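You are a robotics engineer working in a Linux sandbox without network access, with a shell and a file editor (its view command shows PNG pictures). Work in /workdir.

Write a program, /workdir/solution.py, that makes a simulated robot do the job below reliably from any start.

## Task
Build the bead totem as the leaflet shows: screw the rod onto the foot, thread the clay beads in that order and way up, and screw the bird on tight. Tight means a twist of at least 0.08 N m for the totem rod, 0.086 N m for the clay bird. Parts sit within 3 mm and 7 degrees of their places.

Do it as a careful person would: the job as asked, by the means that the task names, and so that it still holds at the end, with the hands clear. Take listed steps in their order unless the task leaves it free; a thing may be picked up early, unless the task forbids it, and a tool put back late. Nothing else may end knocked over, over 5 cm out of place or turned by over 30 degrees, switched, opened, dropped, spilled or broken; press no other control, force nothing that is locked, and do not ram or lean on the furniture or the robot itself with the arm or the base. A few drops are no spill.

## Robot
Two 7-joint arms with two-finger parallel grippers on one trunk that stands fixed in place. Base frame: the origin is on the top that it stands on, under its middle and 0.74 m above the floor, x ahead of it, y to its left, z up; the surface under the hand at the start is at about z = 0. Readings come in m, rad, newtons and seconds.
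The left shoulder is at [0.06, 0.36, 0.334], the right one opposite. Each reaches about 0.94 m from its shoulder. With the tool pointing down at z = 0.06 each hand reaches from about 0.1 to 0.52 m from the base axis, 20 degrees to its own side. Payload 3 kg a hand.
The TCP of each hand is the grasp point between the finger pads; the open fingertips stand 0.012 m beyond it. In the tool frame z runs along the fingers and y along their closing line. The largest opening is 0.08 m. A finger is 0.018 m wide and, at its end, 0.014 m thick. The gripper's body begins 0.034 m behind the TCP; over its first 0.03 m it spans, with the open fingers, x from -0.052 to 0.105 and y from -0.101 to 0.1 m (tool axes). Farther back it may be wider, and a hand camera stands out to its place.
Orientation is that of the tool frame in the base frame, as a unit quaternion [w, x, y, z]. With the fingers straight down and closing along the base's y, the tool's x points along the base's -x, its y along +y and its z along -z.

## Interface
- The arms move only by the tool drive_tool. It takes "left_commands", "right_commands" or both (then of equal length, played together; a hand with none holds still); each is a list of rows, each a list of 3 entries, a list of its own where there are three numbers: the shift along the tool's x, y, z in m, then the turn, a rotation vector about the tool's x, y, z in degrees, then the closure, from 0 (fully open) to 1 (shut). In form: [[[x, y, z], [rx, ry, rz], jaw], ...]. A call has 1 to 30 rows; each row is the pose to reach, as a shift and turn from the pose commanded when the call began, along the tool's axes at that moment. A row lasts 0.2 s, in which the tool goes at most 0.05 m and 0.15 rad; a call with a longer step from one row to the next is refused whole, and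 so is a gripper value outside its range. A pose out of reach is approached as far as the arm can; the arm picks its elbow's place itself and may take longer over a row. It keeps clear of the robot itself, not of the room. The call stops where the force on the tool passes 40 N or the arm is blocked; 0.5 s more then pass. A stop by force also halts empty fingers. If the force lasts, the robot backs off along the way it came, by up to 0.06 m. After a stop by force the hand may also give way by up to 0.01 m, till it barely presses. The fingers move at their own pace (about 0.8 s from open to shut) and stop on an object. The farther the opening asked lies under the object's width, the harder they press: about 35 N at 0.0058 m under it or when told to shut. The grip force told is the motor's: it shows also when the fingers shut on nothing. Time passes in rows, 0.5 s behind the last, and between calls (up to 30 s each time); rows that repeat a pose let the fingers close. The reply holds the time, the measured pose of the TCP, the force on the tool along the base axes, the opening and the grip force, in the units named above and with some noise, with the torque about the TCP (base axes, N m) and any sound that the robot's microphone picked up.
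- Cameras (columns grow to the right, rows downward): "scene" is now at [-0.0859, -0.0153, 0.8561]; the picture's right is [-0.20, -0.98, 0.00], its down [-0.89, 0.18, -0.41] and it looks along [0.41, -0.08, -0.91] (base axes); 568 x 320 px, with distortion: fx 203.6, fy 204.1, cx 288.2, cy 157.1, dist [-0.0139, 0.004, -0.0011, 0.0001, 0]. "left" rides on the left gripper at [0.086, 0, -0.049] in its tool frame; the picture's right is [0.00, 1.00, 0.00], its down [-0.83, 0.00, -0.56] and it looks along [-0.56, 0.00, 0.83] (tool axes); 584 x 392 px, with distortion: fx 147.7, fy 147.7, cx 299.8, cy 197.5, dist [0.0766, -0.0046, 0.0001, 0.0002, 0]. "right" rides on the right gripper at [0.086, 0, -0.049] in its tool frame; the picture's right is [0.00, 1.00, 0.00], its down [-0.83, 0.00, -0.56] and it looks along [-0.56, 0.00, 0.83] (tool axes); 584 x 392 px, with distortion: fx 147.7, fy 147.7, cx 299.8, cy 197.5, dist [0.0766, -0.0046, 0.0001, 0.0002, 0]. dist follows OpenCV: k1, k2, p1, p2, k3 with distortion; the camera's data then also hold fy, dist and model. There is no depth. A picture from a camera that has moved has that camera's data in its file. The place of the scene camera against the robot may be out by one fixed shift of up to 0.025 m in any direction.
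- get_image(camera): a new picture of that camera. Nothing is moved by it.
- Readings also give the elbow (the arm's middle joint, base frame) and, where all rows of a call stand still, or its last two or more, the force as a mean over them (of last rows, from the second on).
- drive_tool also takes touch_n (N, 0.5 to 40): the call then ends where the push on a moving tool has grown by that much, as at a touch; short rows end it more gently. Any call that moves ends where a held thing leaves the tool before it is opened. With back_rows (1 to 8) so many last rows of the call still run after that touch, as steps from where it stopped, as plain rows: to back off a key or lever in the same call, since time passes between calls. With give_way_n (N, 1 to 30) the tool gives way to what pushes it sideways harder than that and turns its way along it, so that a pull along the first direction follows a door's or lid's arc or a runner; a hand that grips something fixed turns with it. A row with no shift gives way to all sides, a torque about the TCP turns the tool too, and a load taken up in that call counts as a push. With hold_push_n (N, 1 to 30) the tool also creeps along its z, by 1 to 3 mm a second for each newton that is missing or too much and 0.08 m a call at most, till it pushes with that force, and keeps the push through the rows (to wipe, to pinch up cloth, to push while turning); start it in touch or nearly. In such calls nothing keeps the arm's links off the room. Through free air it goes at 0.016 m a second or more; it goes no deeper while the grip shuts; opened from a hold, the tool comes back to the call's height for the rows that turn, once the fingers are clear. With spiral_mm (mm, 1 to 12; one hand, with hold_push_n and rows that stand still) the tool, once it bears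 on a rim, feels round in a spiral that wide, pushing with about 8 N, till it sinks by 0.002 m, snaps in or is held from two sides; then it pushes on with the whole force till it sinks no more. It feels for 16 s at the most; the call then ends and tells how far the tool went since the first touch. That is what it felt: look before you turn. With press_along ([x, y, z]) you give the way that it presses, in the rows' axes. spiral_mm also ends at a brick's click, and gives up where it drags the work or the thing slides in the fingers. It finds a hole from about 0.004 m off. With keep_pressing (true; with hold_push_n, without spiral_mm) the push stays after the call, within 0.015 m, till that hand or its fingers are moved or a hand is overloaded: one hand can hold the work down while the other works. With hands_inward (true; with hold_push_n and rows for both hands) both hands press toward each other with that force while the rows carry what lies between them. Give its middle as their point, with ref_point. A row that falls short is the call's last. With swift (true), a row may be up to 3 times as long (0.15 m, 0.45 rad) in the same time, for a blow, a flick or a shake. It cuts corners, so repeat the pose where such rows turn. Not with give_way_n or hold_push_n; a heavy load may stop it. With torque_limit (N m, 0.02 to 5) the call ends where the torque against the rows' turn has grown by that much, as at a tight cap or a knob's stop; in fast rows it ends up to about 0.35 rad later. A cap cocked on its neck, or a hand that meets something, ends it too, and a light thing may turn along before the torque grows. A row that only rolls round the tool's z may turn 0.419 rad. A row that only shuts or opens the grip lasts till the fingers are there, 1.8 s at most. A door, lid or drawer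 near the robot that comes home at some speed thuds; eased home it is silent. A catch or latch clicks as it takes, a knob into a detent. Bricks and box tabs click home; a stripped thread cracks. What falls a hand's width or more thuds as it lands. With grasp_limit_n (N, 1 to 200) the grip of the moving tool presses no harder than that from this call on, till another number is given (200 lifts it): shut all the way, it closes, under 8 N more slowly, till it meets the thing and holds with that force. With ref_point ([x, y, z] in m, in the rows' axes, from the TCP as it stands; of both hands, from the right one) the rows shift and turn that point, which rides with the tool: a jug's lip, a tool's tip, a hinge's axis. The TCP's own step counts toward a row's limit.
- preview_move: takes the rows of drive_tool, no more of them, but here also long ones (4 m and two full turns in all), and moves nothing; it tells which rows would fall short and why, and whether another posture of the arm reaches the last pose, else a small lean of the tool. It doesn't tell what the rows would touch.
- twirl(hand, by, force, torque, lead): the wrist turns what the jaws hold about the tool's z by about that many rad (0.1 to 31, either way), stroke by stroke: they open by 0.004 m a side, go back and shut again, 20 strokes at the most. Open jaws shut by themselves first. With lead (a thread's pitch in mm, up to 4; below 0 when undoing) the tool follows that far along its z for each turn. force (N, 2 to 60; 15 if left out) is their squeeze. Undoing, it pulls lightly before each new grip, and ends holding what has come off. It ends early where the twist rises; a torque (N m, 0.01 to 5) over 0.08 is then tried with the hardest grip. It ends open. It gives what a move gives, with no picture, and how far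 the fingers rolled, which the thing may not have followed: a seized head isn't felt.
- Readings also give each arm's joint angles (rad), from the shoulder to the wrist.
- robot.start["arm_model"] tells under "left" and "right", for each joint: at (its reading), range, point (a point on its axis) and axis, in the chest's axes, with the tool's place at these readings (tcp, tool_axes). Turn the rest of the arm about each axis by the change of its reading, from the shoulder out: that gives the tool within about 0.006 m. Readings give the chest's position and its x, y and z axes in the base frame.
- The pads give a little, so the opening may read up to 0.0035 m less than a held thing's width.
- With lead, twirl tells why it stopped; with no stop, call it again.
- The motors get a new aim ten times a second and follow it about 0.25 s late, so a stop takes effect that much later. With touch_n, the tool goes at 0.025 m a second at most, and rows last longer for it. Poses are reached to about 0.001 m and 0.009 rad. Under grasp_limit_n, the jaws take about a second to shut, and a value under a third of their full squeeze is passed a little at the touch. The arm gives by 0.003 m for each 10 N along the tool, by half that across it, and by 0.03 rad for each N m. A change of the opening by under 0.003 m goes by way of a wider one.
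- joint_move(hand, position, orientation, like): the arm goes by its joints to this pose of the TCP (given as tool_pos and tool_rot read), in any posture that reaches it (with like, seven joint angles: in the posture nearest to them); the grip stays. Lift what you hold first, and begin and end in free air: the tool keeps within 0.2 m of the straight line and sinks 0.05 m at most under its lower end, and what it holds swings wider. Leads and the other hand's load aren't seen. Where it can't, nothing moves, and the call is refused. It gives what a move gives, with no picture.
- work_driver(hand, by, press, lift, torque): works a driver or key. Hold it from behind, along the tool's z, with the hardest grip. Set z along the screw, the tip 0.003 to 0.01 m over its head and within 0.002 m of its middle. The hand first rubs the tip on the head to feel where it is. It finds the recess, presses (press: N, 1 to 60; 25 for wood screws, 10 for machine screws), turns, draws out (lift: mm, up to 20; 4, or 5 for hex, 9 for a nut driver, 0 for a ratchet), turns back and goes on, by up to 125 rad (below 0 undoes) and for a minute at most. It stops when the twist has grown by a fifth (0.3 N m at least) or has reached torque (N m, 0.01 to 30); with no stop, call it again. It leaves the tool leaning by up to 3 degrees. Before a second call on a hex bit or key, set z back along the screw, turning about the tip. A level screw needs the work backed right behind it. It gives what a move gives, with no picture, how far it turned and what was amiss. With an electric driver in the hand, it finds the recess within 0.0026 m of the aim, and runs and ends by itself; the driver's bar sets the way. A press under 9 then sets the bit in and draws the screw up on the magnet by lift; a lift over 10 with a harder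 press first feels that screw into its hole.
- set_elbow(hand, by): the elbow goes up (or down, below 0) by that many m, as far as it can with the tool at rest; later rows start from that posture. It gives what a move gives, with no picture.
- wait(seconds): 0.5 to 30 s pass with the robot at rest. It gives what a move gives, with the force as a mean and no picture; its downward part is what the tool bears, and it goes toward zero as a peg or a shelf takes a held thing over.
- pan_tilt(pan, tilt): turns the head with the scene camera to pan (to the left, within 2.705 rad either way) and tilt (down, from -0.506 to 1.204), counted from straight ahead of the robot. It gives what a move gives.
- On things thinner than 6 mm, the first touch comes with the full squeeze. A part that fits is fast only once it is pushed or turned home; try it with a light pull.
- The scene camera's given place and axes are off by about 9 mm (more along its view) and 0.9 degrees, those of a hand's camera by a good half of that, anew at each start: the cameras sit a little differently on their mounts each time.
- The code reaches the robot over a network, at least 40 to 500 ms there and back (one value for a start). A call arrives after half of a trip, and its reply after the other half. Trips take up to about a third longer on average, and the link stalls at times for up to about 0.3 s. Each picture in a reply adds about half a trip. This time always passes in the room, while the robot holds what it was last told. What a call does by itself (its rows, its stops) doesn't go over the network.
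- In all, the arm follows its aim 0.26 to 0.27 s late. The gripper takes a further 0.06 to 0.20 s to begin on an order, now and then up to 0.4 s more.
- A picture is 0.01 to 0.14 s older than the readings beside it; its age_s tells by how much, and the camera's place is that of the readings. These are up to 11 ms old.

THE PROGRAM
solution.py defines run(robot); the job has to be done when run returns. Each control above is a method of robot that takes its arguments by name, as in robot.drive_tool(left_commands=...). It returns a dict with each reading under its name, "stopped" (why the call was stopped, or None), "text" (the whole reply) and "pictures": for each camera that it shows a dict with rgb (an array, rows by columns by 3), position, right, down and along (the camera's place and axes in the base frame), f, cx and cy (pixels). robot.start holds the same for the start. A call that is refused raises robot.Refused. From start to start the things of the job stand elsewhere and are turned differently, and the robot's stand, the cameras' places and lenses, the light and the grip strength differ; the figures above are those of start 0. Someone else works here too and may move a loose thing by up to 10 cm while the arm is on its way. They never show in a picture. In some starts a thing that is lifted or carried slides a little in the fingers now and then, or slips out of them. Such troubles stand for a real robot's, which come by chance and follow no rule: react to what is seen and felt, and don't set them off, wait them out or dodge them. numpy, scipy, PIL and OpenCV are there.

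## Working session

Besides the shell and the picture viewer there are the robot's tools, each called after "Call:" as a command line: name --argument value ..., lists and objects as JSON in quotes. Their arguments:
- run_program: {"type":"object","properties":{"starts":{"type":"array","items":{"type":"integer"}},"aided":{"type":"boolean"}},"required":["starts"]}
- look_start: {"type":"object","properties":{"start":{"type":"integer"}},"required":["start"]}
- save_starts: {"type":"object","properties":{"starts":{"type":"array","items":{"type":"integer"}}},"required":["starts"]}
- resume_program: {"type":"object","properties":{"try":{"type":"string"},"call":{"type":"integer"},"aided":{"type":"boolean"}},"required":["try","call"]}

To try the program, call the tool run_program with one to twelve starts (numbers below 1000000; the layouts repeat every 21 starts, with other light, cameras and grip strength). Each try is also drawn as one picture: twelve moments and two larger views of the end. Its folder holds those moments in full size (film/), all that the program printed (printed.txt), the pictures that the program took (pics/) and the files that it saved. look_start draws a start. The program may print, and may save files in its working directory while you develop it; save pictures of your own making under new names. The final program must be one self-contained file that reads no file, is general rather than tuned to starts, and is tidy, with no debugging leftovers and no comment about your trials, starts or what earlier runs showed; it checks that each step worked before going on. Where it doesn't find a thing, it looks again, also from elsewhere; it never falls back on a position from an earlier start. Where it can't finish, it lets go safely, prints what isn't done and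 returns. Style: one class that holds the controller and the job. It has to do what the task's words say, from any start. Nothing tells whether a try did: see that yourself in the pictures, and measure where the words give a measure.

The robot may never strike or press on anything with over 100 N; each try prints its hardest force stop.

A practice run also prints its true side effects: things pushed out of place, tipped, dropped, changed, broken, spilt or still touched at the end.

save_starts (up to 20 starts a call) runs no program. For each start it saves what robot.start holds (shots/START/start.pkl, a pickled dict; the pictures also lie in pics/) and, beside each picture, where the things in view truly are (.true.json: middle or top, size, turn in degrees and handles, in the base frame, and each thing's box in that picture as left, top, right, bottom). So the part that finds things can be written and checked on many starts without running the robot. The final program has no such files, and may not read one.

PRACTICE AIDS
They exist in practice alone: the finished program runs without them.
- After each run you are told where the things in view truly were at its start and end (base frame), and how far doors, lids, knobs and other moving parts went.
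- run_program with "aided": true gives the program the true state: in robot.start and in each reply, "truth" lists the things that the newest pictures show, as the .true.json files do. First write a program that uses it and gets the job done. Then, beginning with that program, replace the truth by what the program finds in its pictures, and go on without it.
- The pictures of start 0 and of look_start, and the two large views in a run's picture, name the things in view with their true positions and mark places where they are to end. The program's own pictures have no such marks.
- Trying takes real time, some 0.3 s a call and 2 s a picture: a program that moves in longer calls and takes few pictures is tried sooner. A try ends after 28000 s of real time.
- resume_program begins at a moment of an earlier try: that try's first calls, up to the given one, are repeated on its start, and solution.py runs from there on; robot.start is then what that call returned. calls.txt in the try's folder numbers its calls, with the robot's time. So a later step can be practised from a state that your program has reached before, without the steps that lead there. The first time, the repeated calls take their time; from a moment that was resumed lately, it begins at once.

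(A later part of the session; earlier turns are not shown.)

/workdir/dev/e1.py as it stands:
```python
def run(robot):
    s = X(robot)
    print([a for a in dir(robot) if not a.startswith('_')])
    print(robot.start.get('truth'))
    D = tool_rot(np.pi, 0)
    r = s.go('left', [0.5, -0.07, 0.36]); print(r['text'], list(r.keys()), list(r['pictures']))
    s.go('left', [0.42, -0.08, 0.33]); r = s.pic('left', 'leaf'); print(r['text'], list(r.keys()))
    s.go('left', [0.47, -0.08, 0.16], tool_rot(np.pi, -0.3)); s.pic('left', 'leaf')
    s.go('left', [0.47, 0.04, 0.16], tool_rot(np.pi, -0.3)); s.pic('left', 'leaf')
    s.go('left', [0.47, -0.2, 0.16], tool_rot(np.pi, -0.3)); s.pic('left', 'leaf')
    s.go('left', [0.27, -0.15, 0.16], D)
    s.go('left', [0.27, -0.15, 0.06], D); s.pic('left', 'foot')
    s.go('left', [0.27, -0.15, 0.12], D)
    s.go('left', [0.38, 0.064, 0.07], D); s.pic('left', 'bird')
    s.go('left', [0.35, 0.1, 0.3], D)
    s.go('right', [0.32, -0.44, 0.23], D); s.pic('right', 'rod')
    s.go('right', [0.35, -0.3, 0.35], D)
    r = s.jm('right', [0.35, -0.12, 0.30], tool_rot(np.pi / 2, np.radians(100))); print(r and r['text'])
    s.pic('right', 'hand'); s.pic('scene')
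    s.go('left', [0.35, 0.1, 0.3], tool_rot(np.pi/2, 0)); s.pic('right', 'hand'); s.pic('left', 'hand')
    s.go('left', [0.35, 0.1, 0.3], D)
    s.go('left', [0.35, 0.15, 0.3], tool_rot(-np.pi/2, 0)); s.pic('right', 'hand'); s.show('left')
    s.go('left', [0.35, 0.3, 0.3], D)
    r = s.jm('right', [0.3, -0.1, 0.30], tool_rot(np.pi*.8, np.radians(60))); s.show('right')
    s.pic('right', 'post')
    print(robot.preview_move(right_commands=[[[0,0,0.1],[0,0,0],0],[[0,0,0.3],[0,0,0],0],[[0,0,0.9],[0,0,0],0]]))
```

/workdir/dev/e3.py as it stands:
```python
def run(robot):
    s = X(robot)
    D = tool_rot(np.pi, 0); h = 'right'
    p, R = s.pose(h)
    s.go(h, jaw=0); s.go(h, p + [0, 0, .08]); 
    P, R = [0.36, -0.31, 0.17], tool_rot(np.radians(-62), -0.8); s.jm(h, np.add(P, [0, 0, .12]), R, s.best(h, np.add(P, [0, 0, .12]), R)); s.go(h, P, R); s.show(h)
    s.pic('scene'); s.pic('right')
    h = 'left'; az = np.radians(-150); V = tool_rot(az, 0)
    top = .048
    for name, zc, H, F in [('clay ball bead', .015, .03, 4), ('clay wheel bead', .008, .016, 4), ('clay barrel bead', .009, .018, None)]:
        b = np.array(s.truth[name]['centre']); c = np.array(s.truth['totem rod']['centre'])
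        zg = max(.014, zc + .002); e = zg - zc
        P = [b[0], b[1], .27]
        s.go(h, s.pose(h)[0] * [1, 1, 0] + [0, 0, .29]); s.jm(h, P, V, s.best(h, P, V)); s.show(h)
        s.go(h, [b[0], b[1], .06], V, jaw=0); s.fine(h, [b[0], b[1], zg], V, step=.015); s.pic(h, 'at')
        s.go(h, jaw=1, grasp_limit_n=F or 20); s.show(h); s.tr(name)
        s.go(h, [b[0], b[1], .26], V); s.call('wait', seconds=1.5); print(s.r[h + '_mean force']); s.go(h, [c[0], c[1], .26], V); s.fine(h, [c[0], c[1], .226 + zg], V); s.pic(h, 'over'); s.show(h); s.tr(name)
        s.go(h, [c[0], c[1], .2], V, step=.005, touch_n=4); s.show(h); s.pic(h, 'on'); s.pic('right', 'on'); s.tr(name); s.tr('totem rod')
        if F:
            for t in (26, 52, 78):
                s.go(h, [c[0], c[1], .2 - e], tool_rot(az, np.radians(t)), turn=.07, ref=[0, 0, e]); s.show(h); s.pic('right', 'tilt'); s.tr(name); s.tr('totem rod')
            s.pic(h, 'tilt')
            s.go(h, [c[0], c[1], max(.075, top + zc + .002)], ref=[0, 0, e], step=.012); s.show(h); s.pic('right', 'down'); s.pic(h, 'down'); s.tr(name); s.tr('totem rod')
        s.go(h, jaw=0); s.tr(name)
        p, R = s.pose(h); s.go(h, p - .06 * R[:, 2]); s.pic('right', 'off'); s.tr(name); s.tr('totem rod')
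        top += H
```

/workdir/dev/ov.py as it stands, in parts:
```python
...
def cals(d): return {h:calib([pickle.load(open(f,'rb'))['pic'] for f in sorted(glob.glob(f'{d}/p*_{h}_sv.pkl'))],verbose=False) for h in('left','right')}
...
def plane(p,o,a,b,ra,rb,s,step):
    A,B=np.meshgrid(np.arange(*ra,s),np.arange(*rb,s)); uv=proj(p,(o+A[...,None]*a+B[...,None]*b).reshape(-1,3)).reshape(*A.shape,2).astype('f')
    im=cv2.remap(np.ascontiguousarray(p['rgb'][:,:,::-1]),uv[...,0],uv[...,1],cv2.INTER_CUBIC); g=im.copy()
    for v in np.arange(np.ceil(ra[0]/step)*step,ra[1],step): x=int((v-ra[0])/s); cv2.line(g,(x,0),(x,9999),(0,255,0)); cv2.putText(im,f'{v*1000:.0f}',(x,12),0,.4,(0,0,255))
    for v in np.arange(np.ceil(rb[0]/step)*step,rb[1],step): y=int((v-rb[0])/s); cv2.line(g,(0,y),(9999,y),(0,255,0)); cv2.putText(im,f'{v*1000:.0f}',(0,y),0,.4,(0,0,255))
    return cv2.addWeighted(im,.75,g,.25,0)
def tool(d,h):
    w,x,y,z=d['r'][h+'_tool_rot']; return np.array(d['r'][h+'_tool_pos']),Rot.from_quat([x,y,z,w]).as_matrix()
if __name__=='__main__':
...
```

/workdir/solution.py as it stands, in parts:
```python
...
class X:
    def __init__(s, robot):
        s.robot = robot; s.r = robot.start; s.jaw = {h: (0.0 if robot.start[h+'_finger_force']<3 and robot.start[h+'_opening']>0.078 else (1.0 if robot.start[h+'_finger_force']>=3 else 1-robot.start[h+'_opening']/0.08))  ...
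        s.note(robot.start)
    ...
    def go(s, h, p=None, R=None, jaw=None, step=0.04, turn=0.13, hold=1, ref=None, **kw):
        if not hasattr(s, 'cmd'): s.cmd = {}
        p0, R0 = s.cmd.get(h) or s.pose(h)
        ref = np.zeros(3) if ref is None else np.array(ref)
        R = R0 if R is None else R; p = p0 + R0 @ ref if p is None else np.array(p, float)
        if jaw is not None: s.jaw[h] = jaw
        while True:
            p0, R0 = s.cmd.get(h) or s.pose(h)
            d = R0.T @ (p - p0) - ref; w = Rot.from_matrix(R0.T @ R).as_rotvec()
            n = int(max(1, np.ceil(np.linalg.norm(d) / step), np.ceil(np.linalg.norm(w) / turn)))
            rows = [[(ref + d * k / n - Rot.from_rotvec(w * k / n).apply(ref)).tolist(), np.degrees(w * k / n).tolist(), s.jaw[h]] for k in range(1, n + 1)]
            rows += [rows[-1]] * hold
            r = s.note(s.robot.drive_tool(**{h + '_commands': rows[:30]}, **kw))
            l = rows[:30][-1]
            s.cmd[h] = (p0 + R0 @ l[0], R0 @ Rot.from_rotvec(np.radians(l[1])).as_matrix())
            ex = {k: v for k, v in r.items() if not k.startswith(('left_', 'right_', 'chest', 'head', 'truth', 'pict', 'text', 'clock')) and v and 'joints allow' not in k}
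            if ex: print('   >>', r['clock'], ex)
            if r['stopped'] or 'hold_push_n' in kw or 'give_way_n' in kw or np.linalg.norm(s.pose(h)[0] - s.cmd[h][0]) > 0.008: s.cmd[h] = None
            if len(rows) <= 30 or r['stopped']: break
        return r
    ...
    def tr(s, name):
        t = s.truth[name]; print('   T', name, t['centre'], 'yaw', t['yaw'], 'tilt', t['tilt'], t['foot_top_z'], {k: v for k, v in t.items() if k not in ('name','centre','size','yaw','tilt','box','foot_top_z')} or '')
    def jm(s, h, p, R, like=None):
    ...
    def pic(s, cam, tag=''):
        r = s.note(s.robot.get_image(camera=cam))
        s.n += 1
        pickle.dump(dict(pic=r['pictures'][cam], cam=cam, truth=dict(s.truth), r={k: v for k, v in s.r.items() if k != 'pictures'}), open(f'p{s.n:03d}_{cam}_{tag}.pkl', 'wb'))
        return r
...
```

View /workdir/v/a.png

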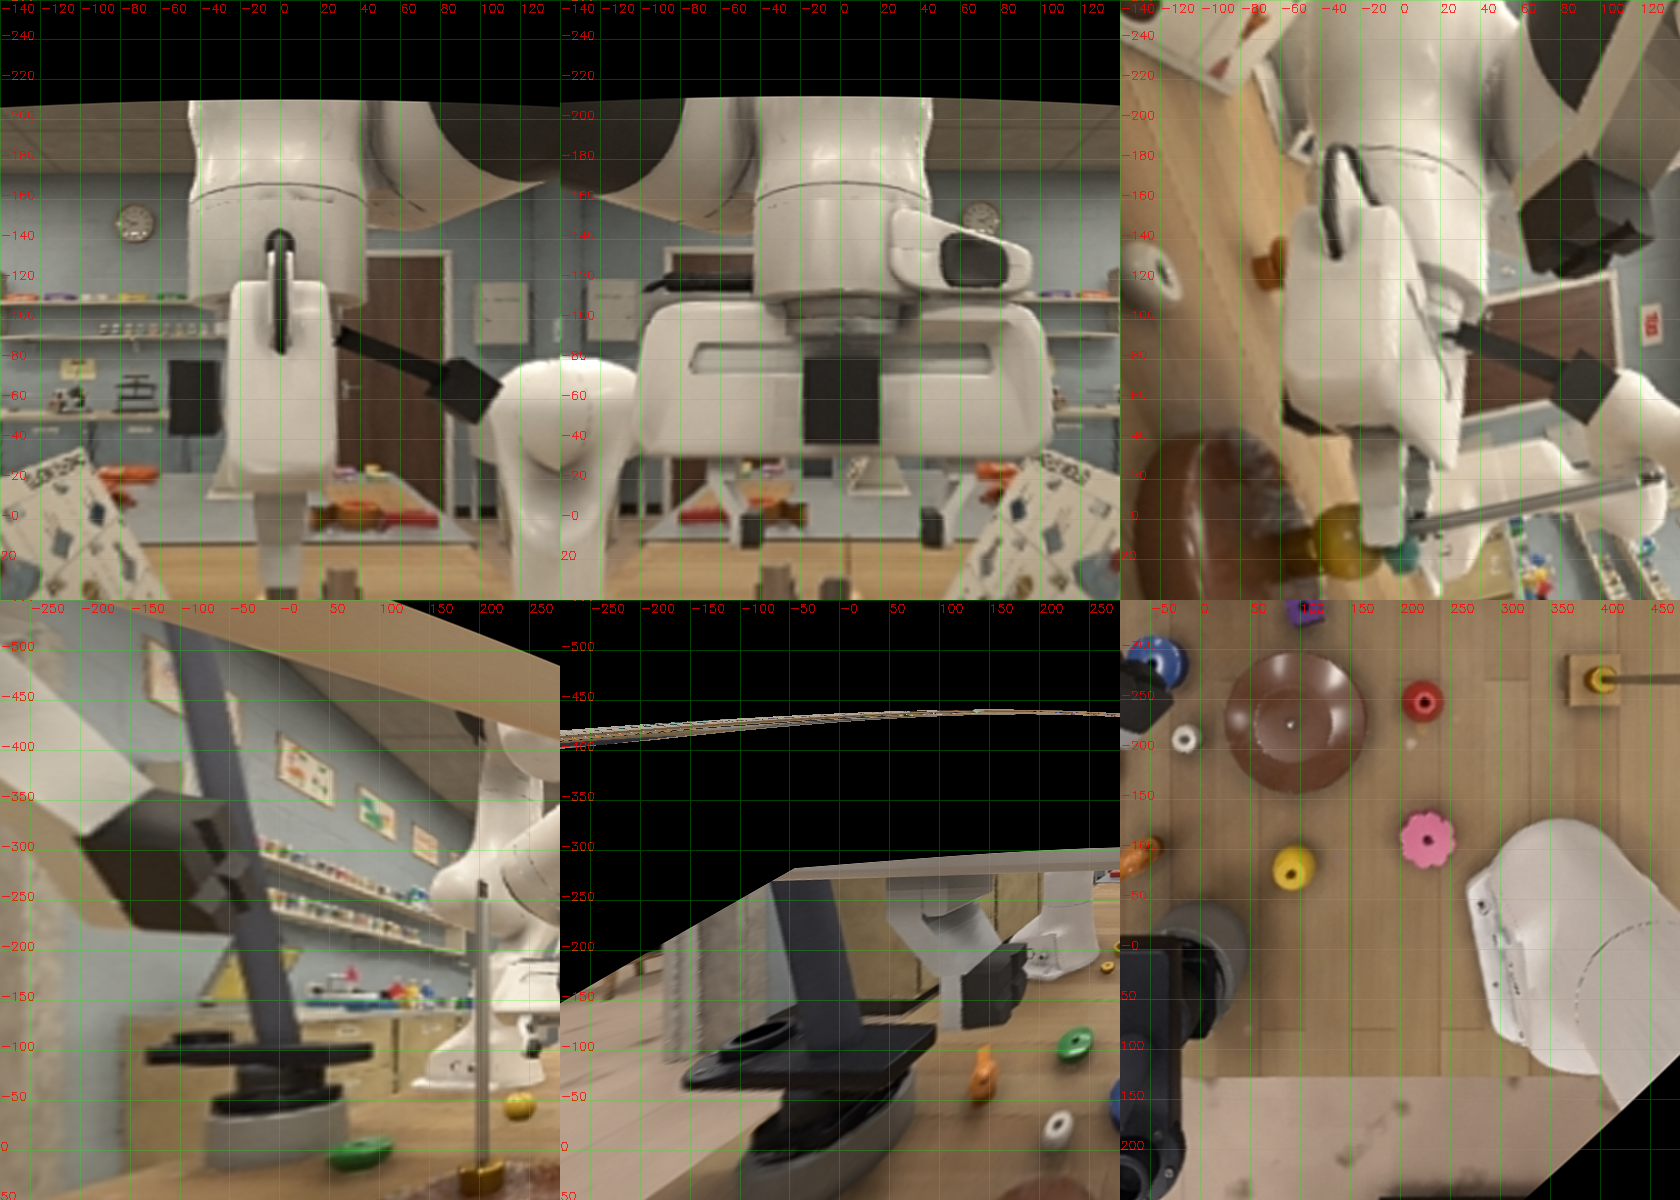

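```bash
cd /workdir
mkdir -p src; cat > src/0_head.py <<'EOF'
"""Builds the bead totem: screws the rod onto the foot, threads the beads, screws the bird on.

A pose is a 4 x 4 matrix in the base frame. The frame of a part lies in the middle of its
underside, with z up along its bore; the bird looks along its x. Lengths are in metres, except in
the outlines of the parts and of the robot, which are in millimetres.
"""
from types import SimpleNamespace

import cv2
import numpy as np
from scipy import ndimage
from scipy.optimize import least_squares
from scipy.spatial.transform import Rotation

HANDS = ("left", "right")
SIDE = {"left": 1, "right": -1}
OTHER = {"left": "right", "right": "left"}
UP = np.array([0.0, 0.0, 1.0])

# The beads as the leaflet orders them, from the bottom up.
BEADS = ("drum", "ball", "flower", "bowl", "barrel", "block", "wheel", "cone")

# Turned outlines as (radius, height) pairs, the way up that the leaflet shows.
PROFILES = {
    "drum": [(25, 0), (27, 3), (27, 17), (12, 20)],
    "ball": [(13.2, 0), (17.3, 5), (19.4, 10), (20, 15), (19.4, 20), (17.3, 25), (13.2, 30)],
    "flower": [(25, 0), (25, 16)],
    "bowl": [(12, 0), (24, 12), (24, 19), (10, 21)],
    "barrel": [(11, 0), (14, 6), (14, 12), (11, 18)],
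    "block": [(22, 0), (22, 20)],
    "wheel": [(10, 0), (22, 3), (22, 13), (10, 16)],
    "cone": [(21, 0), (21, 8), (9, 24)],
    "bird": [(32, 0), (32, 46)],
    "foot": [(68, 0), (68, 20), (35, 32)],
}
# Per part: the width between the pads and the height of the pads' middle above its underside.
GRIPS = {
    "drum": (0.054, 0.0108), "ball": (0.040, 0.015), "flower": (0.050, 0.0108),
    "bowl": (0.048, 0.015), "barrel": (0.028, 0.0108), "block": (0.032, 0.0108),
    "wheel": (0.044, 0.0108), "cone": (0.042, 0.0108), "bird": (0.026, 0.022),
    "rod": (0.008, 0.163),
}
FOOT_TOP, STUD_TOP = 0.032, 0.043
NUT_HEIGHT, ROD_LENGTH = 0.016, 0.191
PITCH_MM = 1.0
TIGHT_NM = 0.12

PAD = np.array([0.0, 0.0, 0.003])  # middle of the finger pads in the tool frame
FULL_OPENING = 0.08
CARRY_N, PIVOT_N = 20.0, 4.0
LOWERING_TILT = np.radians(74)  # the hand and its camera then pass beside the rod
SAFE_Z = 0.29

# The arm's links as (length, offset, twist) and the distance from the wrist to the TCP.
LINKS = [(0, 0.334, 0), (0, 0, -90), (0, 0.316, 90), (0.0825, 0, 90), (-0.0825, 0.384, -90),
         (0, 0, 90), (0.088, 0, 90)]
WRIST_TO_TCP = 0.207
# Balls that cover the arm, as (link, x, y, z, radius); link 6 is the tool frame.
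ARM_BALLS = np.array(
    [(0, 0, 0, -250, 72), (0, 0, 0, -180, 66), (0, 0, -15, -115, 66), (0, 0, -70, 0, 68),
     (1, 0, 0, 0, 66), (1, 0, 0, 70, 68), (1, 0, -115, 15, 66), (1, 0, -180, 0, 64),
     (2, 0, 0, -80, 62), (2, 82, 55, 0, 62), (3, 0, 0, 0, 60), (3, 0, 0, 55, 62),
     (3, -82, 80, 0, 62), (4, 0, 0, -230, 60), (4, 0, 45, -180, 48), (4, 0, 78, -130, 38),
     (4, 0, 90, -75, 40), (4, 0, 80, 0, 56), (4, 0, 30, 0, 56), (5, 0, 0, 10, 54),
     (5, 45, 10, 0, 52), (5, 88, 42, 0, 52), (5, 88, 0, 0, 52), (5, 88, -35, 0, 50),
     (6, 0, 0, -130, 50), (6, 0, 65, -130, 30), (6, 0, -70, -110, 22), (6, 0, 0, -90, 35)]
    + [(6, 0, y, z, 27) for y in (-80, -55, -28, 0, 28, 55, 80) for z in (-56, -86)]
    + [(6, 91, 0, -65, 21), (6, 62, 0, -78, 14), (6, 40, 0, -87, 14),
       (6, -40, -7, -53, 17), (6, -40, 7, -53, 17), (6, -40, 0, -68, 21)], float)
# Balls that cover a finger, as (y beyond its pad, z, radius).
FINGER_BALLS = np.array([(7, 4, 11), (13, -12, 13), (14, -27, 15)], float)
# Balls that cover the camera post and the feet of the arms, in the base frame.
STAND_BALLS = np.array(
    [(0, 0, 15, 64), (0, 0, 55, 56)]
    + [(x, y, 100, 18) for x in range(-115, 66, 20) for y in (-12, 12)]
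    + [(-0.22 * z, 0, 100 + z, 32) for z in range(20, 660, 40)] + [(-120, 0, 840, 120)]
    + [(x, y, 45, 88) for x in (-20, 50) for y in (-360, 360)], float)


class TotemBuilder:
    """The controller and the job."""

    def __init__(self, robot):
        self.robot = robot
        self.now = robot.start
        self.random = np.random.default_rng(1)
        model = robot.start["arm_model"]
        self.limits = {hand: np.array(model[hand]["range"]).T for hand in HANDS}
        self.mount = {hand: np.array(model[hand]["point"][0][:2]) for hand in HANDS}
        self.jaw = dict.fromkeys(HANDS, 0.0)
        self.camera_error = {hand: np.eye(4) for hand in HANDS}
        self.shapes = self.make_shapes()
        self.places = {}  # poses of the things that stand on the table
        self.held = dict.fromkeys(HANDS)  # name and pose in the tool frame of what a hand holds
        self.mounted = []
        self.leaflets = []
        self.clutter = np.zeros((0, 4))

EOF
cat > src/1_geom.py <<'EOF'
    # ------------------------------------------------------------------ geometry

    @staticmethod
    def frame(position=(0, 0, 0), turn=(0, 0, 0)):
        pose = np.eye(4)
        pose[:3, :3] = Rotation.from_rotvec(np.array(turn, float)).as_matrix()
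        pose[:3, 3] = position
        return pose

    @staticmethod
    def apply(pose, points):
        return np.asarray(points) @ pose[:3, :3].T + pose[:3, 3]

    @staticmethod
    def shifted(pose, shift):
        moved = np.array(pose)
        moved[..., :3, 3] += shift
        return moved

    @staticmethod
    def at_height(pose, z):
        moved = np.array(pose)
        moved[..., 2, 3] = z
        return moved

    @staticmethod
    def turn_of(pose):
        return Rotation.from_matrix(pose[..., :3, :3]).as_rotvec()

    @staticmethod
    def yaw_of(pose):
        return np.arctan2(pose[1, 0], pose[0, 0])

    @staticmethod
    def tilt_of(pose):
        return np.arccos(np.clip(pose[2, 2], -1, 1))

    def about(self, point, turn):
        """The motion that turns about a point."""
        return self.frame(point, turn) @ self.frame(-np.asarray(point))

    def pointing(self, position, yaw, tilt=0.0):
        """A tool pose with the camera toward yaw and the fingers tilted that way from straight down."""
        return (self.frame(position, yaw * UP) @ self.frame(turn=(np.pi, 0, 0))
                @ self.frame(turn=(0, tilt, 0)))

    def between(self, start, goal, share):
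        """The pose on the way on which the middle of the pads goes straight."""
        pad = self.frame(PAD)
        step = np.linalg.inv(start @ pad) @ goal @ pad
        part = np.zeros_like(step) + np.eye(4)
        part[..., :3, :3] = Rotation.from_rotvec(share * self.turn_of(step)).as_matrix()
        part[..., :3, 3] = share * step[..., :3, 3]
        return start @ pad @ part @ self.frame(-PAD)

EOF
cat > src/2_shapes.py <<'EOF'
    @staticmethod
    def make_shapes():
        """Per part, the corner points of the convex pieces that it is made of."""
        angles = np.linspace(0, 2 * np.pi, 40, endpoint=False)

        def turned(profile):
            return np.array([(r * np.cos(a), r * np.sin(a), z) for r, z in profile for a in angles])

        shapes = {name: [turned(profile)] for name, profile in PROFILES.items()}
        shapes["rod"] = [turned([(13, 0), (13, 16)]), turned([(4, 16), (4, 177)]), turned([(3, 177), (3, 191)])]
        return {name: [piece / 1000 for piece in pieces] for name, pieces in shapes.items()}

EOF
cat > src/3_plan.py <<'EOF'
    # ------------------------------------------------------------------ arm model and planning

    def link_frames(self, hand, joints):
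        """The frames of all links for each row of joint angles, and the Jacobians."""
        side = -SIDE[hand]
        signs = np.array([side, 1, side, -1, side, -1, side])
        angles = np.atleast_2d(joints) * signs + [0, 0, 0, 0, 0, np.pi, np.pi]
        pose, frames = self.frame((*self.mount[hand], 0)), []
        for (length, offset, twist), angle in zip(LINKS, angles.T):
            spin = np.tile(np.eye(4), (len(angle), 1, 1))
            spin[:, 0, 0] = spin[:, 1, 1] = np.cos(angle)
            spin[:, 1, 0], spin[:, 0, 1], spin[:, 2, 3] = np.sin(angle), -np.sin(angle), offset
            cos, sin = np.cos(np.radians(twist)), np.sin(np.radians(twist))
            bend = np.array([[1, 0, 0, length], [0, cos, -sin, 0], [0, sin, cos, 0], [0, 0, 0, 1]])
            pose = pose @ bend @ spin
            frames.append(pose)
        frames = np.stack(frames, 1)
        frames[:, 6, :3, 3] += WRIST_TO_TCP * frames[:, 6, :3, 2]
        axes = frames[:, :, :3, 2] * signs[:, None]
        levers = frames[:, 6:, :3, 3] - frames[:, :, :3, 3]
        return frames, np.concatenate([np.cross(axes, levers), axes], 2).transpose(0, 2, 1)

    def solve(self, hand, joints, goals, rounds=4):
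        """Joint angles that reach the goals with the least change, as the arm itself picks them."""
        joints = np.array(joints, float, ndmin=2)
        for _ in range(rounds):
            frames, jacobian = self.link_frames(hand, joints)
            tool = frames[:, 6]
            miss = np.hstack([(goals - tool)[:, :3, 3],
                              self.turn_of(goals[..., :3, :3] @ tool[:, :3, :3].transpose(0, 2, 1))])
            back = jacobian.transpose(0, 2, 1)
            step = (back @ np.linalg.solve(jacobian @ back + 1e-4 * np.eye(6), miss[..., None]))[..., 0]
            joints += step * np.minimum(1, 0.4 / (abs(step).max(1, keepdims=True) + 1e-9))
        return joints, abs(miss).max(1) < 1e-3

    def arm_balls(self, hand, joints, opening):
        """Middles and radii of the balls that cover the arm; the six of the fingers come last."""
        fingers = [(6, 0, side * (500 * opening + y), z, r) for y, z, r in FINGER_BALLS for side in (1, -1)]
        balls = np.vstack([ARM_BALLS, fingers])
        frames = self.link_frames(hand, joints)[0][:, balls[:, 0].astype(int)]
        middles = np.einsum("nbij,bj->nbi", frames[..., :3, :3], balls[:, 1:4] / 1000) + frames[..., :3, 3]
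        return middles, balls[:, 4] / 1000

    def columns(self, skip=()):
        """What stands on the table, as upright cylinders (x, y, radius, height)."""
        columns = list(self.clutter)
        things = {name: pose for name, pose in self.places.items() if name not in skip}
        if "totem" not in skip:
            things.update({name: self.seat(name) for name in self.mounted})
        for name, pose in things.items():
            for piece in self.shapes[name]:
                points = self.apply(pose, piece)
                middle = (points.min(0) + points.max(0))[:2] / 2
                columns.append((*middle, np.linalg.norm(points[:, :2] - middle, axis=1).max(), points[:, 2].max()))
        return np.array(columns).reshape(-1, 4)

    def room_distance(self, points, skip=()):
        """The distance from each point to the nearest thing on the table."""
        nearest = np.ones(points.shape[:-1])
        for x, y, radius, height in self.columns(skip):
            beside = np.hypot(points[..., 0] - x, points[..., 1] - y) - radius
            above = points[..., 2] - height
            nearest = np.minimum(nearest, np.hypot(beside.clip(0), above.clip(0))
                                 + np.maximum(beside, above).clip(None, 0))
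        for pose in self.leaflets:
            x, y, z = np.moveaxis(self.apply(np.linalg.inv(pose), points), -1, 0)
            face = (z * LEAFLET_DEPTH - x * LEAFLET_HEIGHT) / np.hypot(LEAFLET_DEPTH, LEAFLET_HEIGHT)
            wedge = np.max([face, x - LEAFLET_DEPTH, z - LEAFLET_HEIGHT], 0).clip(0)
            nearest = np.minimum(nearest, np.hypot(wedge, (abs(y) - LEAFLET_WIDTH / 2).clip(0)) - 0.008)
        return nearest

    def clearance(self, hand, joints, opening, skip=()):
        """For each row of joint angles, the least room left beyond the safety margins."""
        def gaps(middles, radii, others, other_radii):
            squares = ((middles ** 2).sum(-1)[..., None] + (others ** 2).sum(-1)[..., None, :]
                       - 2 * middles @ np.swapaxes(others, -1, -2))
            return (np.sqrt(squares.clip(0)) - radii[:, None] - other_radii).min((1, 2))

        balls, radii = self.arm_balls(hand, joints, opening)
        link = np.append(ARM_BALLS[:, 0], [7] * 6)
        moving, outer, gripper = link >= 2, link >= 5, link >= 6
        forearm = (link == 4) & (np.append(ARM_BALLS[:, 3], [0] * 6) < 0)
        padded = radii + np.select([link == 7, link == 6], [0.002, 0.003], 0.015)
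        other, other_radii = self.arm_balls(OTHER[hand], self.joints(OTHER[hand]), FULL_OPENING)
        if "other hand" in skip:
            other, other_radii = other[:, ~gripper], other_radii[~gripper]
        room = [(self.room_distance(balls[:, moving], skip) - padded[moving]).min(1),
                (balls[..., 2] - padded)[:, moving & (link < 7)].min(1),
                gaps(balls[:, moving], padded[moving] + 0.008, STAND_BALLS[:, :3] / 1000, STAND_BALLS[:, 3] / 1000),
                gaps(balls[:, moving], radii[moving] + 0.02, other, other_radii),
                gaps(balls[:, outer], radii[outer] + 0.01, balls[:, ~moving], radii[~moving]),
                gaps(balls[:, gripper], radii[gripper], balls[:, forearm], radii[forearm]) * 2]
        if self.held[hand] and "load" not in skip:
            name, grip = self.held[hand]
            corners = self.apply(grip, np.vstack(self.shapes[name])[::7])
            tools = self.link_frames(hand, joints)[0][:, 6]
            load = corners @ tools[:, :3, :3].transpose(0, 2, 1) + tools[:, None, :3, 3]
            room.append(np.minimum(self.room_distance(load, skip), load[..., 2]).min(1) - 0.01)
        return np.min(room, 0)

    def joint_room(self, hand, joints):
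        low, high = self.limits[hand]
        return np.minimum(joints - low, high - joints).min(-1)

    def postures(self, hand, goals, count):
        """Several postures for each goal: the index of the goal and the joint angles of each."""
        index = np.repeat(np.arange(len(goals)), count)
        reach = (goals[:, :2, 3] - WRIST_TO_TCP * goals[:, :2, 2] - self.mount[hand])[index]
        swing = np.tile(np.linspace(-1.3, 1.3, count), len(goals))
        seeds = self.random.normal([0, 0.2, 0, 2.2, 0, 1.0, -0.8], [0.1, 0.4, 0.1, 0.2, 0.7, 0.4, 1.5], (len(index), 7))
        seeds[:, 0] += swing - SIDE[hand] * np.arctan2(reach[:, 1], reach[:, 0])
        seeds[:, 2] -= swing
        joints, reached = self.solve(hand, seeds, goals[index], 30)
        middle = self.limits[hand].mean(0)
        joints = (joints - middle + np.pi) % (2 * np.pi) - np.pi + middle
        usable = reached & (self.joint_room(hand, joints) > 0.05)
        return index[usable], joints[usable]

    def rate_routes(self, hand, routes, opening, skip=(), count=8):
        """The ways in which the arm can follow routes of tool poses, the best first."""
        routes = np.array(routes)
        index, first = self.postures(hand, routes[:, 0], count)
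        joints, clear, slack = first, np.ones(len(index)), np.ones(len(index))
        stops = [routes[:, 0]]
        for start, goal in zip(np.swapaxes(routes, 0, 1), np.swapaxes(routes, 0, 1)[1:]):
            step = np.linalg.inv(start) @ goal
            size = max(np.linalg.norm(step[:, :3, 3], axis=1).max() / 0.03,
                       np.linalg.norm(self.turn_of(step), axis=1).max() / 0.2)
            stops += [self.between(start, goal, share) for share in np.linspace(0, 1, int(size) + 2)[1:]]
        for stop in stops:
            if not len(index):
                return []
            before, (joints, reached) = joints, self.solve(hand, joints, stop[index])
            clear = np.minimum(clear, self.clearance(hand, joints, opening, skip))
            slack = np.min([slack, self.joint_room(hand, joints), joints[:, 3] - 0.65], 0)
            keep = reached & (clear > 0) & (slack > 0.05) & (abs(joints - before).max(1) < 0.55)
            index, first, joints, clear, slack = (values[keep] for values in (index, first, joints, clear, slack))
        costs = 4 * np.exp(-clear / 0.008) + 3 * np.exp(-slack / 0.15) + 0.25 * first[:, 2] ** 2
        return [SimpleNamespace(hand=hand, index=index[k], route=routes[index[k]], first=first[k],
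                                last=joints[k], cost=costs[k]) for k in np.argsort(costs)]

    def joint_path(self, hand, goal):
        """Postures that lead to the goal along clear straight lines in joint space, or None."""
        start, opening = self.joints(hand), self.opening(hand)
        needed = min(0.008, self.clearance(hand, np.array([start, goal]), opening).min() - 0.002)

        def clear(a, b):
            return self.clearance(hand, np.linspace(a, b, int(abs(b - a).max() / 0.04) + 2), opening).min() > needed

        if clear(start, goal):
            return [goal]
        low, high = self.limits[hand]
        spread = self.random.uniform(0.1, 0.8, (600, 1))
        vias = (start + (goal - start) * self.random.uniform(0, 1, (600, 1))
                + spread * self.random.normal(size=(600, 7))).clip(low + 0.1, high - 0.1)
        vias = vias[self.clearance(hand, vias, opening) > 0.02]
        vias = sorted(vias, key=lambda via: np.linalg.norm(via - start) + np.linalg.norm(via - goal))
        from_start, to_goal = [], []
        for via in vias[:150]:
            leaves, arrives = clear(start, via), clear(via, goal)
            if leaves and arrives:
                return [via, goal]
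            from_start += [via] * bool(leaves)
            to_goal += [via] * bool(arrives)
        return next(([a, b, goal] for a in from_start[:12] for b in to_goal[:12] if clear(a, b)), None)

EOF
cat > src/4_move.py <<'EOF'
    # ------------------------------------------------------------------ moving

    def tool(self, hand):
        w, x, y, z = self.now[hand + "_tool_rot"]
        return self.frame(self.now[hand + "_tool_pos"], Rotation.from_quat([x, y, z, w]).as_rotvec())

    def joints(self, hand):
        return np.array(self.now[hand + "_joint angles"])

    def opening(self, hand):
        return self.now[hand + "_opening"]

    def command(self, control, **arguments):
        """Calls a control of the robot and tells why it stopped, if it did."""
        self.now = getattr(self.robot, control)(**arguments)
        return self.now["stopped"]

    def row(self, hand, step):
        return [step[:3, 3].tolist(), np.degrees(self.turn_of(step)).tolist(), self.jaw[hand]]

    def move(self, hand, goal, speed=0.15, **options):
        """Moves the tool straight to a pose and lets it come to rest; tells why it stopped, if it did."""
        for _ in range(6):
            step = np.linalg.inv(self.tool(hand)) @ goal
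            size = max(np.linalg.norm(step[:3, 3]) / (0.2 * speed),
                       np.linalg.norm(self.turn_of(step)) / min(0.14, 0.05 + speed / 2))
            shares = np.linspace(0, 1, int(size) + 2)[1:]
            rows = [self.row(hand, self.between(np.eye(4), step, share)) for share in shares[:28]]
            stopped = self.command("drive_tool", **{hand + "_commands": rows + rows[-1:] * 2}, **options)
            if stopped or len(shares) <= 28:
                return stopped
        return "the pose is out of reach"

    def settle(self, hand, goal, within=0.0005, speed=0.1):
        """Moves to a pose and takes out what the arm leaves over sideways."""
        for _ in range(4):
            stopped = self.move(hand, goal, speed)
            tool = self.tool(hand)
            miss = (tool - goal)[:3, 3] * (1, 1, 0.4)
            if stopped or (np.linalg.norm(miss) < within and np.linalg.norm((tool - goal)[:3, 2]) < 0.012):
                break
        return stopped

    def set_jaw(self, hand, opening, force=200.0):
        self.jaw[hand] = float(np.clip(1 - opening / FULL_OPENING, 0, 1))
        self.command("drive_tool", **{hand + "_commands": [self.row(hand, np.eye(4))] * 2}, grasp_limit_n=force)

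    def joint_line(self, hand, goal, splits=2):
        """Goes to a posture by the joints, in shorter pieces where the robot refuses the whole."""
        pose = self.link_frames(hand, goal)[0][0, 6]
        x, y, z, w = Rotation.from_matrix(pose[:3, :3]).as_quat().tolist()
        try:
            self.command("joint_move", hand=hand, position=pose[:3, 3].tolist(), orientation=[w, x, y, z],
                         like=goal.tolist())
        except self.robot.Refused:
            return (splits > 0 and self.joint_line(hand, (self.joints(hand) + goal) / 2, splits - 1)
                    and self.joint_line(hand, goal, splits - 1))
        return abs(self.joints(hand) - goal).max() < 0.2

    def travel(self, hand, goal):
        """Takes the arm to a posture round everything known; tells whether it got there."""
        if abs(self.joints(hand) - goal).max() < 0.01:
            return True
        path = self.joint_path(hand, goal)
        return path is not None and all(self.joint_line(hand, joints) for joints in path)

    def enter(self, ways):
        """Travels to the start of the best of these ways that can be reached, and returns that way."""
        ways = sorted(ways, key=lambda way: way.cost + 0.15 * np.linalg.norm(way.first - self.joints(way.hand)))
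        return next((way for way in ways[:5] if self.travel(way.hand, way.first)), None)

    def park(self, hand):
        """Takes a hand up and out to its own side, clear of the work and of the other arm."""
        return self.travel(hand, np.array(PARKED))

EOF
python3 - <<'EOF'
s=open('src/0_head.py').read()
s=s.replace("PITCH_MM = 1.0","LEAFLET_WIDTH, LEAFLET_DEPTH, LEAFLET_HEIGHT = 0.42, 0.19, 0.265\nPITCH_MM = 1.0")
s=s.replace("SAFE_Z = 0.29\n","SAFE_Z = 0.29\nPARKED = (-0.55, -0.45, 0.0, 2.25, 0.0, 1.35, -0.8)\n")
open('src/0_head.py','w').write(s)
EOF
cat > dev/devbase.py <<'EOF'

import pickle, time, traceback
class DevBase(TotemBuilder):
    def __init__(s, robot):
        if 'arm_model' not in robot.start:
            r=[[-2.86234, 2.86234], [-1.72788, 1.72788], [-2.86234, 2.86234], [0.10472, 3.03687], [-2.86234, 2.86234], [-0.57596, 3.12414], [-3.64774, 2.07694]]
            robot.start['arm_model']={h:dict(range=r,point=[[.06,.36*SIDE[h],0]]) for h in HANDS}
        s.f = open('log.txt', 'w'); s.truth = {}; s.ncall = 0; s.seen(robot.start); s.last = {}
        np.set_printoptions(precision=4, suppress=True, linewidth=200)
        super().__init__(robot)
    def log(s, *a): print(*a, file=s.f, flush=True)
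    def seen(s, r):
        for t in r.get('truth') or []:
            n = t['name'].split()[1] if t['name'].startswith(('clay', 'totem')) else t['name'] + (str(int(t['centre'][1] > .25)) if t['name'] == 'leaflet' else str(round(t['centre'][0], 2)))
            s.truth[n] = t
    def changes(s):
        for n, t in s.truth.items():
            v = (t['centre'], t['yaw'], t['tilt'])
            if n in s.last and s.last[n] != v: s.log('        T', n, *v)
            s.last[n] = v
    def command(s, control, **a):
        h = a.get('hand') or ('left' if 'left_commands' in a else 'right' if 'right_commands' in a else getattr(s, 'lh', 'left')); s.lh = h
        try: st = super().command(control, **a)
        except s.robot.Refused as e:
            s.log('  REFUSED', control, h, e); raise
        s.ncall += 1; r = s.now; s.seen(r)
        ex = {k: v for k, v in r.items() if not k.startswith(('left_', 'right_', 'chest', 'head', 'truth', 'pict', 'text', 'clock', 'stopped in', 'stops so')) and v and 'joints allow' not in k}
        if 'stopped' in ex: ex['stopped'] = ex['stopped'].split(';')[0]
        who = '/'.join(f.name for f in traceback.extract_stack()[-5:-1] if f.name not in ('command', 'joint_line', '<genexpr>', 'run', 'build'))
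        s.log(f'#{s.ncall}', r['clock'], who, h[0], r[h + '_tool_pos'], 'F', r.get(h + '_mean force', r[h + '_force']), 'o', r[h + '_opening'], r[h + '_finger_force'], ex or '')
        s.changes()
        return st
    def raw(s, cam, tag=''):
        r = s.robot.get_image(camera=cam); s.seen(r); s.ncall += 1
        s.save(r['pictures'][cam], cam, tag); s.changes()
        return r['pictures'][cam]
    def save(s, pic, cam, tag):
        pickle.dump(dict(pic=pic, cam=cam, truth=dict(s.truth), r={k: v for k, v in s.now.items() if k not in ('pictures', 'truth')}, state={k: getattr(s, k) for k in ('places', 'held', 'mounted', 'leaflets', 'clutter', 'camera_error', 'jaw')}), open(f'p{s.ncall:03d}_{cam}_{tag}.pkl', 'wb'))
    def true_pose(s, n):
        t = s.truth[n]; return s.frame((*t['centre'][:2], t['foot_top_z'][0]), np.radians(t['yaw']) * UP) @ s.frame((BIRD_OFF if n == 'bird' else 0, 0, 0))
    def true_world(s):
        s.places = {n: s.true_pose(n) for n in s.shapes if n in s.truth and n not in s.mounted}
        s.leaflets = [s.frame((*t['centre'][:2], 0), np.radians(t['yaw'] + 90) * UP) @ s.frame((-.0965, 0, 0)) for n, t in s.truth.items() if n.startswith('leaflet')]
        s.clutter = np.array([(*t['centre'][:2], max(t['size'][:2]) / 2, t['size'][2]) for n, t in s.truth.items() if n not in s.shapes and not n.startswith('leaflet')]).reshape(-1, 4)
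BIRD_OFF = 0.0
EOF
cat > dev/e5.py <<'EOF'
def run(robot):
    s = DevBase(robot)
    for h in HANDS: s.move(h, s.at_height(s.tool(h), .37))
    s.true_world()
    for h in HANDS[::-1]: s.park(h)
    for h in HANDS:
        m = SIDE[h]
        for x, y, z, az, tilt in [(.40, .40, .33, 180, 15), (.33, .10, .30, 175, -5), (.30, .10, .30, 135, 40), (.33, .16, .27, 80, 0), (.38, .08, .30, 15, 20), (.33, .05, .27, -70, 10)]:
            w = s.enter(s.rate_routes(h, [[s.pointing([x, m * y, z], m * np.radians(az), np.radians(tilt))]], .08))
            s.log(w and (w.first, s.joints(h) - w.first))
            s.command('wait', seconds=.5); s.raw(h, 'sv')
        s.park(h)
    s.true_world(); s.raw('scene')
    for n in BEADS + ('bird', 'foot'):
        c = s.places[n][:3, 3]; h = 'left' if c[1] > -.12 else 'right'
        s.park(OTHER[h])
        y0 = s.yaw_of(s.places[n])
        views = [(0, -.25, .024, .02), (np.pi / 2, -.25, .024, .02), (2.5, 0, .02, 0), (4, 1.0, .065, 0)]
        if n == 'bird': views = [(a, -.2, .026, .01) for a in np.arange(6) * np.pi / 4] + [(np.pi / 2, -.6, .07, .0), (0, -.6, .07, .0), (np.pi / 2, 1, .075, 0), (0, 1, .075, 0)]
        if n == 'foot': views = [(0, -.6, .07, -.05), (2, -.3, .06, -.02), (4, 0.8, .08, 0)]
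        for az, tilt, z, ahead in views:
            R = []; A = y0 + az + np.array([0, np.pi, .4, -.4, .8, -.8, 1.5, -1.5, 2.2, -2.2])
            for a in A:
                P = s.pointing(c + [-ahead * np.cos(a), -ahead * np.sin(a), z], a, tilt); R.append([s.shifted(P, .06 * UP), P])
            W = s.rate_routes(h, R, .08, skip=(n,) if n != 'foot' else ())
            for w in W: w.cost += w.index // 2 * 3
            w = s.enter(W)
            if not w: s.log('no way', n, az); continue
            s.move(h, w.route[1]); s.raw(h, n); s.move(h, w.route[0])
EOF
cat src/[0-4]*.py dev/devbase.py dev/e5.py > solution.py; python3 -c "import solution"; grep -A13 -E "== (9|14) " truth.txt
```

```text
== 9 [0.5444, -0.0056, 0.3352] [0.4212, -0.4578, 0.3544] [-0.23, 1.141] [0.0, 0.0001, 0.334] 147.7 256.2 (392, 584, 3) (320, 568, 3)
    clay drum bead [0.347, -0.222, 0.01] [0.054, 0.054, 0.02] 174.0 0 
    clay ball bead [0.287, 0.052, 0.015] [0.04, 0.04, 0.03] -28.0 0 
    clay flower bead [0.167, 0.054, 0.008] [0.052, 0.052, 0.016] -94.0 0 
    clay bowl bead [0.318, 0.155, 0.011] [0.048, 0.048, 0.021] -91.0 0 
    clay barrel bead [0.351, 0.006, 0.009] [0.028, 0.028, 0.018] 94.0 0 
    clay block bead [0.253, -0.251, 0.01] [0.032, 0.032, 0.02] 98.0 0 
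    clay wheel bead [0.142, -0.122, 0.008] [0.044, 0.044, 0.016] 54.0 0 
    clay cone bead [0.396, -0.323, 0.012] [0.042, 0.042, 0.024] 6.0 0 
    totem rod [0.32, -0.39, 0.107] [0.026, 0.026, 0.191] 180.0 0 
    clay bird [0.424, -0.152, 0.023] [0.06, 0.027, 0.046] -79.0 0 
    leaflet [0.579, -0.03, 0.133] [0.42, 0.193, 0.265] -84.0 0 
    totem foot [0.28, -0.1, 0.022] [0.136, 0.136, 0.043] -90.0 0 
== 10 [0.6069, 0.0471, 0.3068] [0.491, -0.4584, 0.2644] [-0.086, 1.176] [-0.0001, 0.0, 0.334] 147.7 214.8 (392, 584, 3) (320, 568, 3)
--
== 14 [0.4847, -0.0216, 0.3288] [0.4903, -0.4955, 0.3134] [-0.298, 1.14] [-0.0001, -0.0001, 0.3339] 147.7 204.9 (392, 584, 3) (320, 568, 3)
    clay drum bead [0.346, -0.188, 0.01] [0.054, 0.054, 0.02] -61.0 0 
    clay ball bead [0.338, 0.139, 0.015] [0.04, 0.04, 0.03] -115.0 0 
    clay flower bead [0.141, -0.121, 0.008] [0.052, 0.052, 0.016] 137.0 0 
    clay bowl bead [0.245, 0.135, 0.011] [0.048, 0.048, 0.021] 147.0 0 
    clay barrel bead [0.401, -0.002, 0.009] [0.028, 0.028, 0.018] -75.0 0 
    clay block bead [0.42, -0.107, 0.01] [0.032, 0.032, 0.02] 148.0 0 
    clay wheel bead [0.145, 0.025, 0.008] [0.044, 0.044, 0.016] -106.0 0 
    clay cone bead [0.062, -0.145, 0.012] [0.042, 0.042, 0.024] 167.0 0 
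    totem rod [0.32, -0.34, 0.107] [0.026, 0.026, 0.191] 180.0 0 
    clay bird [0.448, 0.195, 0.023] [0.06, 0.027, 0.046] -126.0 0 
    leaflet [0.58, -0.105, 0.133] [0.42, 0.193, 0.265] -93.0 0 
    totem foot [0.28, -0.05, 0.022] [0.136, 0.136, 0.043] -90.0 0 
== 15 [0.5503, -0.0027, 0.2528] [0.3674, -0.5624, 0.2691] [-0.279, 1.157] [0.0001, 0.0002, 0.3339] 147.7 228.1 (392, 584, 3) (320, 568, 3)
```

```bash
cd /workdir; cat > dev/mock.py <<'EOF'
"""kinematic stand-in, only to catch crashes"""
import sys,os,pickle,json,time; sys.path.insert(0,'/workdir')
import numpy as np, solution as S
from scipy.spatial.transform import Rotation as Rot
class Mock:
    class Refused(Exception): pass
    def __init__(m,n):
        m.start=pickle.load(open(f'/workdir/shots/{n}/start.pkl','rb'))
        m.T=[t for c in ['scene','left','right'] for t in json.load(open(f'/workdir/shots/{n}/pics/000_{c}.true.json'))['things']]
        rod=[t for t in m.T if t['name']=='totem rod'][0]['centre']; fx,fy=rod[0]-.04,rod[1]+.29
        mk=lambda name,x,y,size,yaw=-90:dict(name=name,centre=[x,y,size[2]/2],size=size,yaw=yaw,tilt=0,foot_top_z=[0,size[2]])
        m.T+=[mk('totem foot',fx,fy,[.136,.136,.043]),mk('leaflet',fx+.309,fy+.62,[.42,.193,.265]),mk('thumb nut',fx+.008,fy+.385,[.028,.028,.016]),mk('thumb nut',fx-.055,fy+.395,[.028,.028,.016]),mk('wick',fx+.07,fy+.435,[.06,.02,.012]),mk('mold foot',fx+.01,fy+.62,[.15,.1,.118])]
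        if n==1: m.T.append(mk('clay flower bead',.217,-.387,[.052,.052,.016],-33))
        m.start['truth']=m.T; m.r=dict(m.start); m.k=S.TotemBuilder(m)
    def out(m,h,q,dt):
        P=m.k.link_frames(h,q)[0][0,6]; x,y,z,w=Rot.from_matrix(P[:3,:3]).as_quat()
        m.r=dict(m.r,**{h+'_joint angles':list(np.ravel(q)),h+'_tool_pos':P[:3,3].round(4).tolist(),h+'_tool_rot':[w,x,y,z],'clock':round(m.r['clock']+dt,1)},pictures={}); m.r.pop('arm_model',0); return m.r
    def drive_tool(m,**a):
        for h in S.HANDS:
            if h+'_commands' in a:
                rows=a[h+'_commands']; json.dumps(rows); assert len(rows)<=30
                q=m.r[h+'_joint angles']; P=m.k.link_frames(h,q)[0][0,6]
                for d,w,j in rows: q,_=m.k.solve(h,q,P@m.k.frame(d,np.radians(w)))
                m.r[h+'_opening']=.08*(1-j); m.out(h,q,.7+.2*len(rows))
        return m.r
    def joint_move(m,hand,position,orientation,like): return m.out(hand,like,3)
    def wait(m,seconds): return m.r
    def get_image(m,camera): return m.start
if __name__=='__main__':
    os.makedirs('/tmp/mock',exist_ok=True); os.chdir('/tmp/mock'); t=time.time(); m=Mock(int(sys.argv[1])); S.run(m); print('ok',m.r['clock'],time.time()-t)
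EOF
python3 dev/mock.py 9; grep -v "^#" /tmp/mock/log.txt | cut -c1-100; python3 dev/mock.py 14; grep "no way" /tmp/mock/log.txt
```

```text
ok 353.0 3.555152177810669
(array([-0.4611, -0.4958,  0.3252,  2.5086,  0.1052,  1.3669, -0.2274]), array([0., 0., 0., 0., 0., 
(array([ 0.4624, -0.5651,  0.323 ,  2.7023,  0.1484,  0.9162,  0.5699]), array([0., 0., 0., 0., 0., 
(array([ 0.7923, -0.0928,  0.0213,  2.2428,  0.0197,  1.6895,  0.0226]), array([0., 0., 0., 0., 0., 
(array([ 0.8477, -0.606 , -0.2193,  2.8075, -0.1547,  0.9346, -0.9864]), array([0., 0., 0., 0., 0., 
(array([ 1.159 , -0.427 , -0.345 ,  2.6163, -0.6112,  0.858 , -1.6578]), array([0., 0., 0., 0., 0., 
(array([ 1.3608, -0.4676, -0.5499,  2.7068, -0.2727,  0.6941, -3.3253]), array([0., 0., 0., 0., 0., 
(array([-0.2061, -0.4708,  0.0943,  2.51  ,  0.01  ,  1.3604, -0.1309]), array([0., 0., 0., 0., 0., 
(array([ 0.4962, -0.5596,  0.2895,  2.7029,  0.1246,  0.9137,  0.5885]), array([0., 0., 0., 0., 0., 
(array([ 0.5878, -0.0951,  0.2216,  2.2427,  0.031 ,  1.6899,  0.0079]), array([0., 0., 0., 0., 0., 
(array([ 0.8437, -0.6055, -0.2151,  2.8076, -0.1517,  0.9342, -0.9888]), array([0., 0., 0., 0., 0., 
(array([ 0.8552, -0.406 , -0.0512,  2.6306, -0.4619,  0.7976, -1.7673]), array([0., 0., 0., 0., 0., 
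(array([ 1.7112, -0.6224, -0.9069,  2.6809, -0.6041,  0.7924, -3.0838]), array([0., 0., 0., 0., 0., 
no way block 0
no way block 1.5707963267948966
no way block 2.5
no way wheel 2.5
ok 309.0 2.9093332290649414
no way flower 2.5
no way wheel 0
no way wheel 1.5707963267948966
no way wheel 2.5
no way cone 0
no way cone 1.5707963267948966
no way cone 2.5
no way cone 4
```

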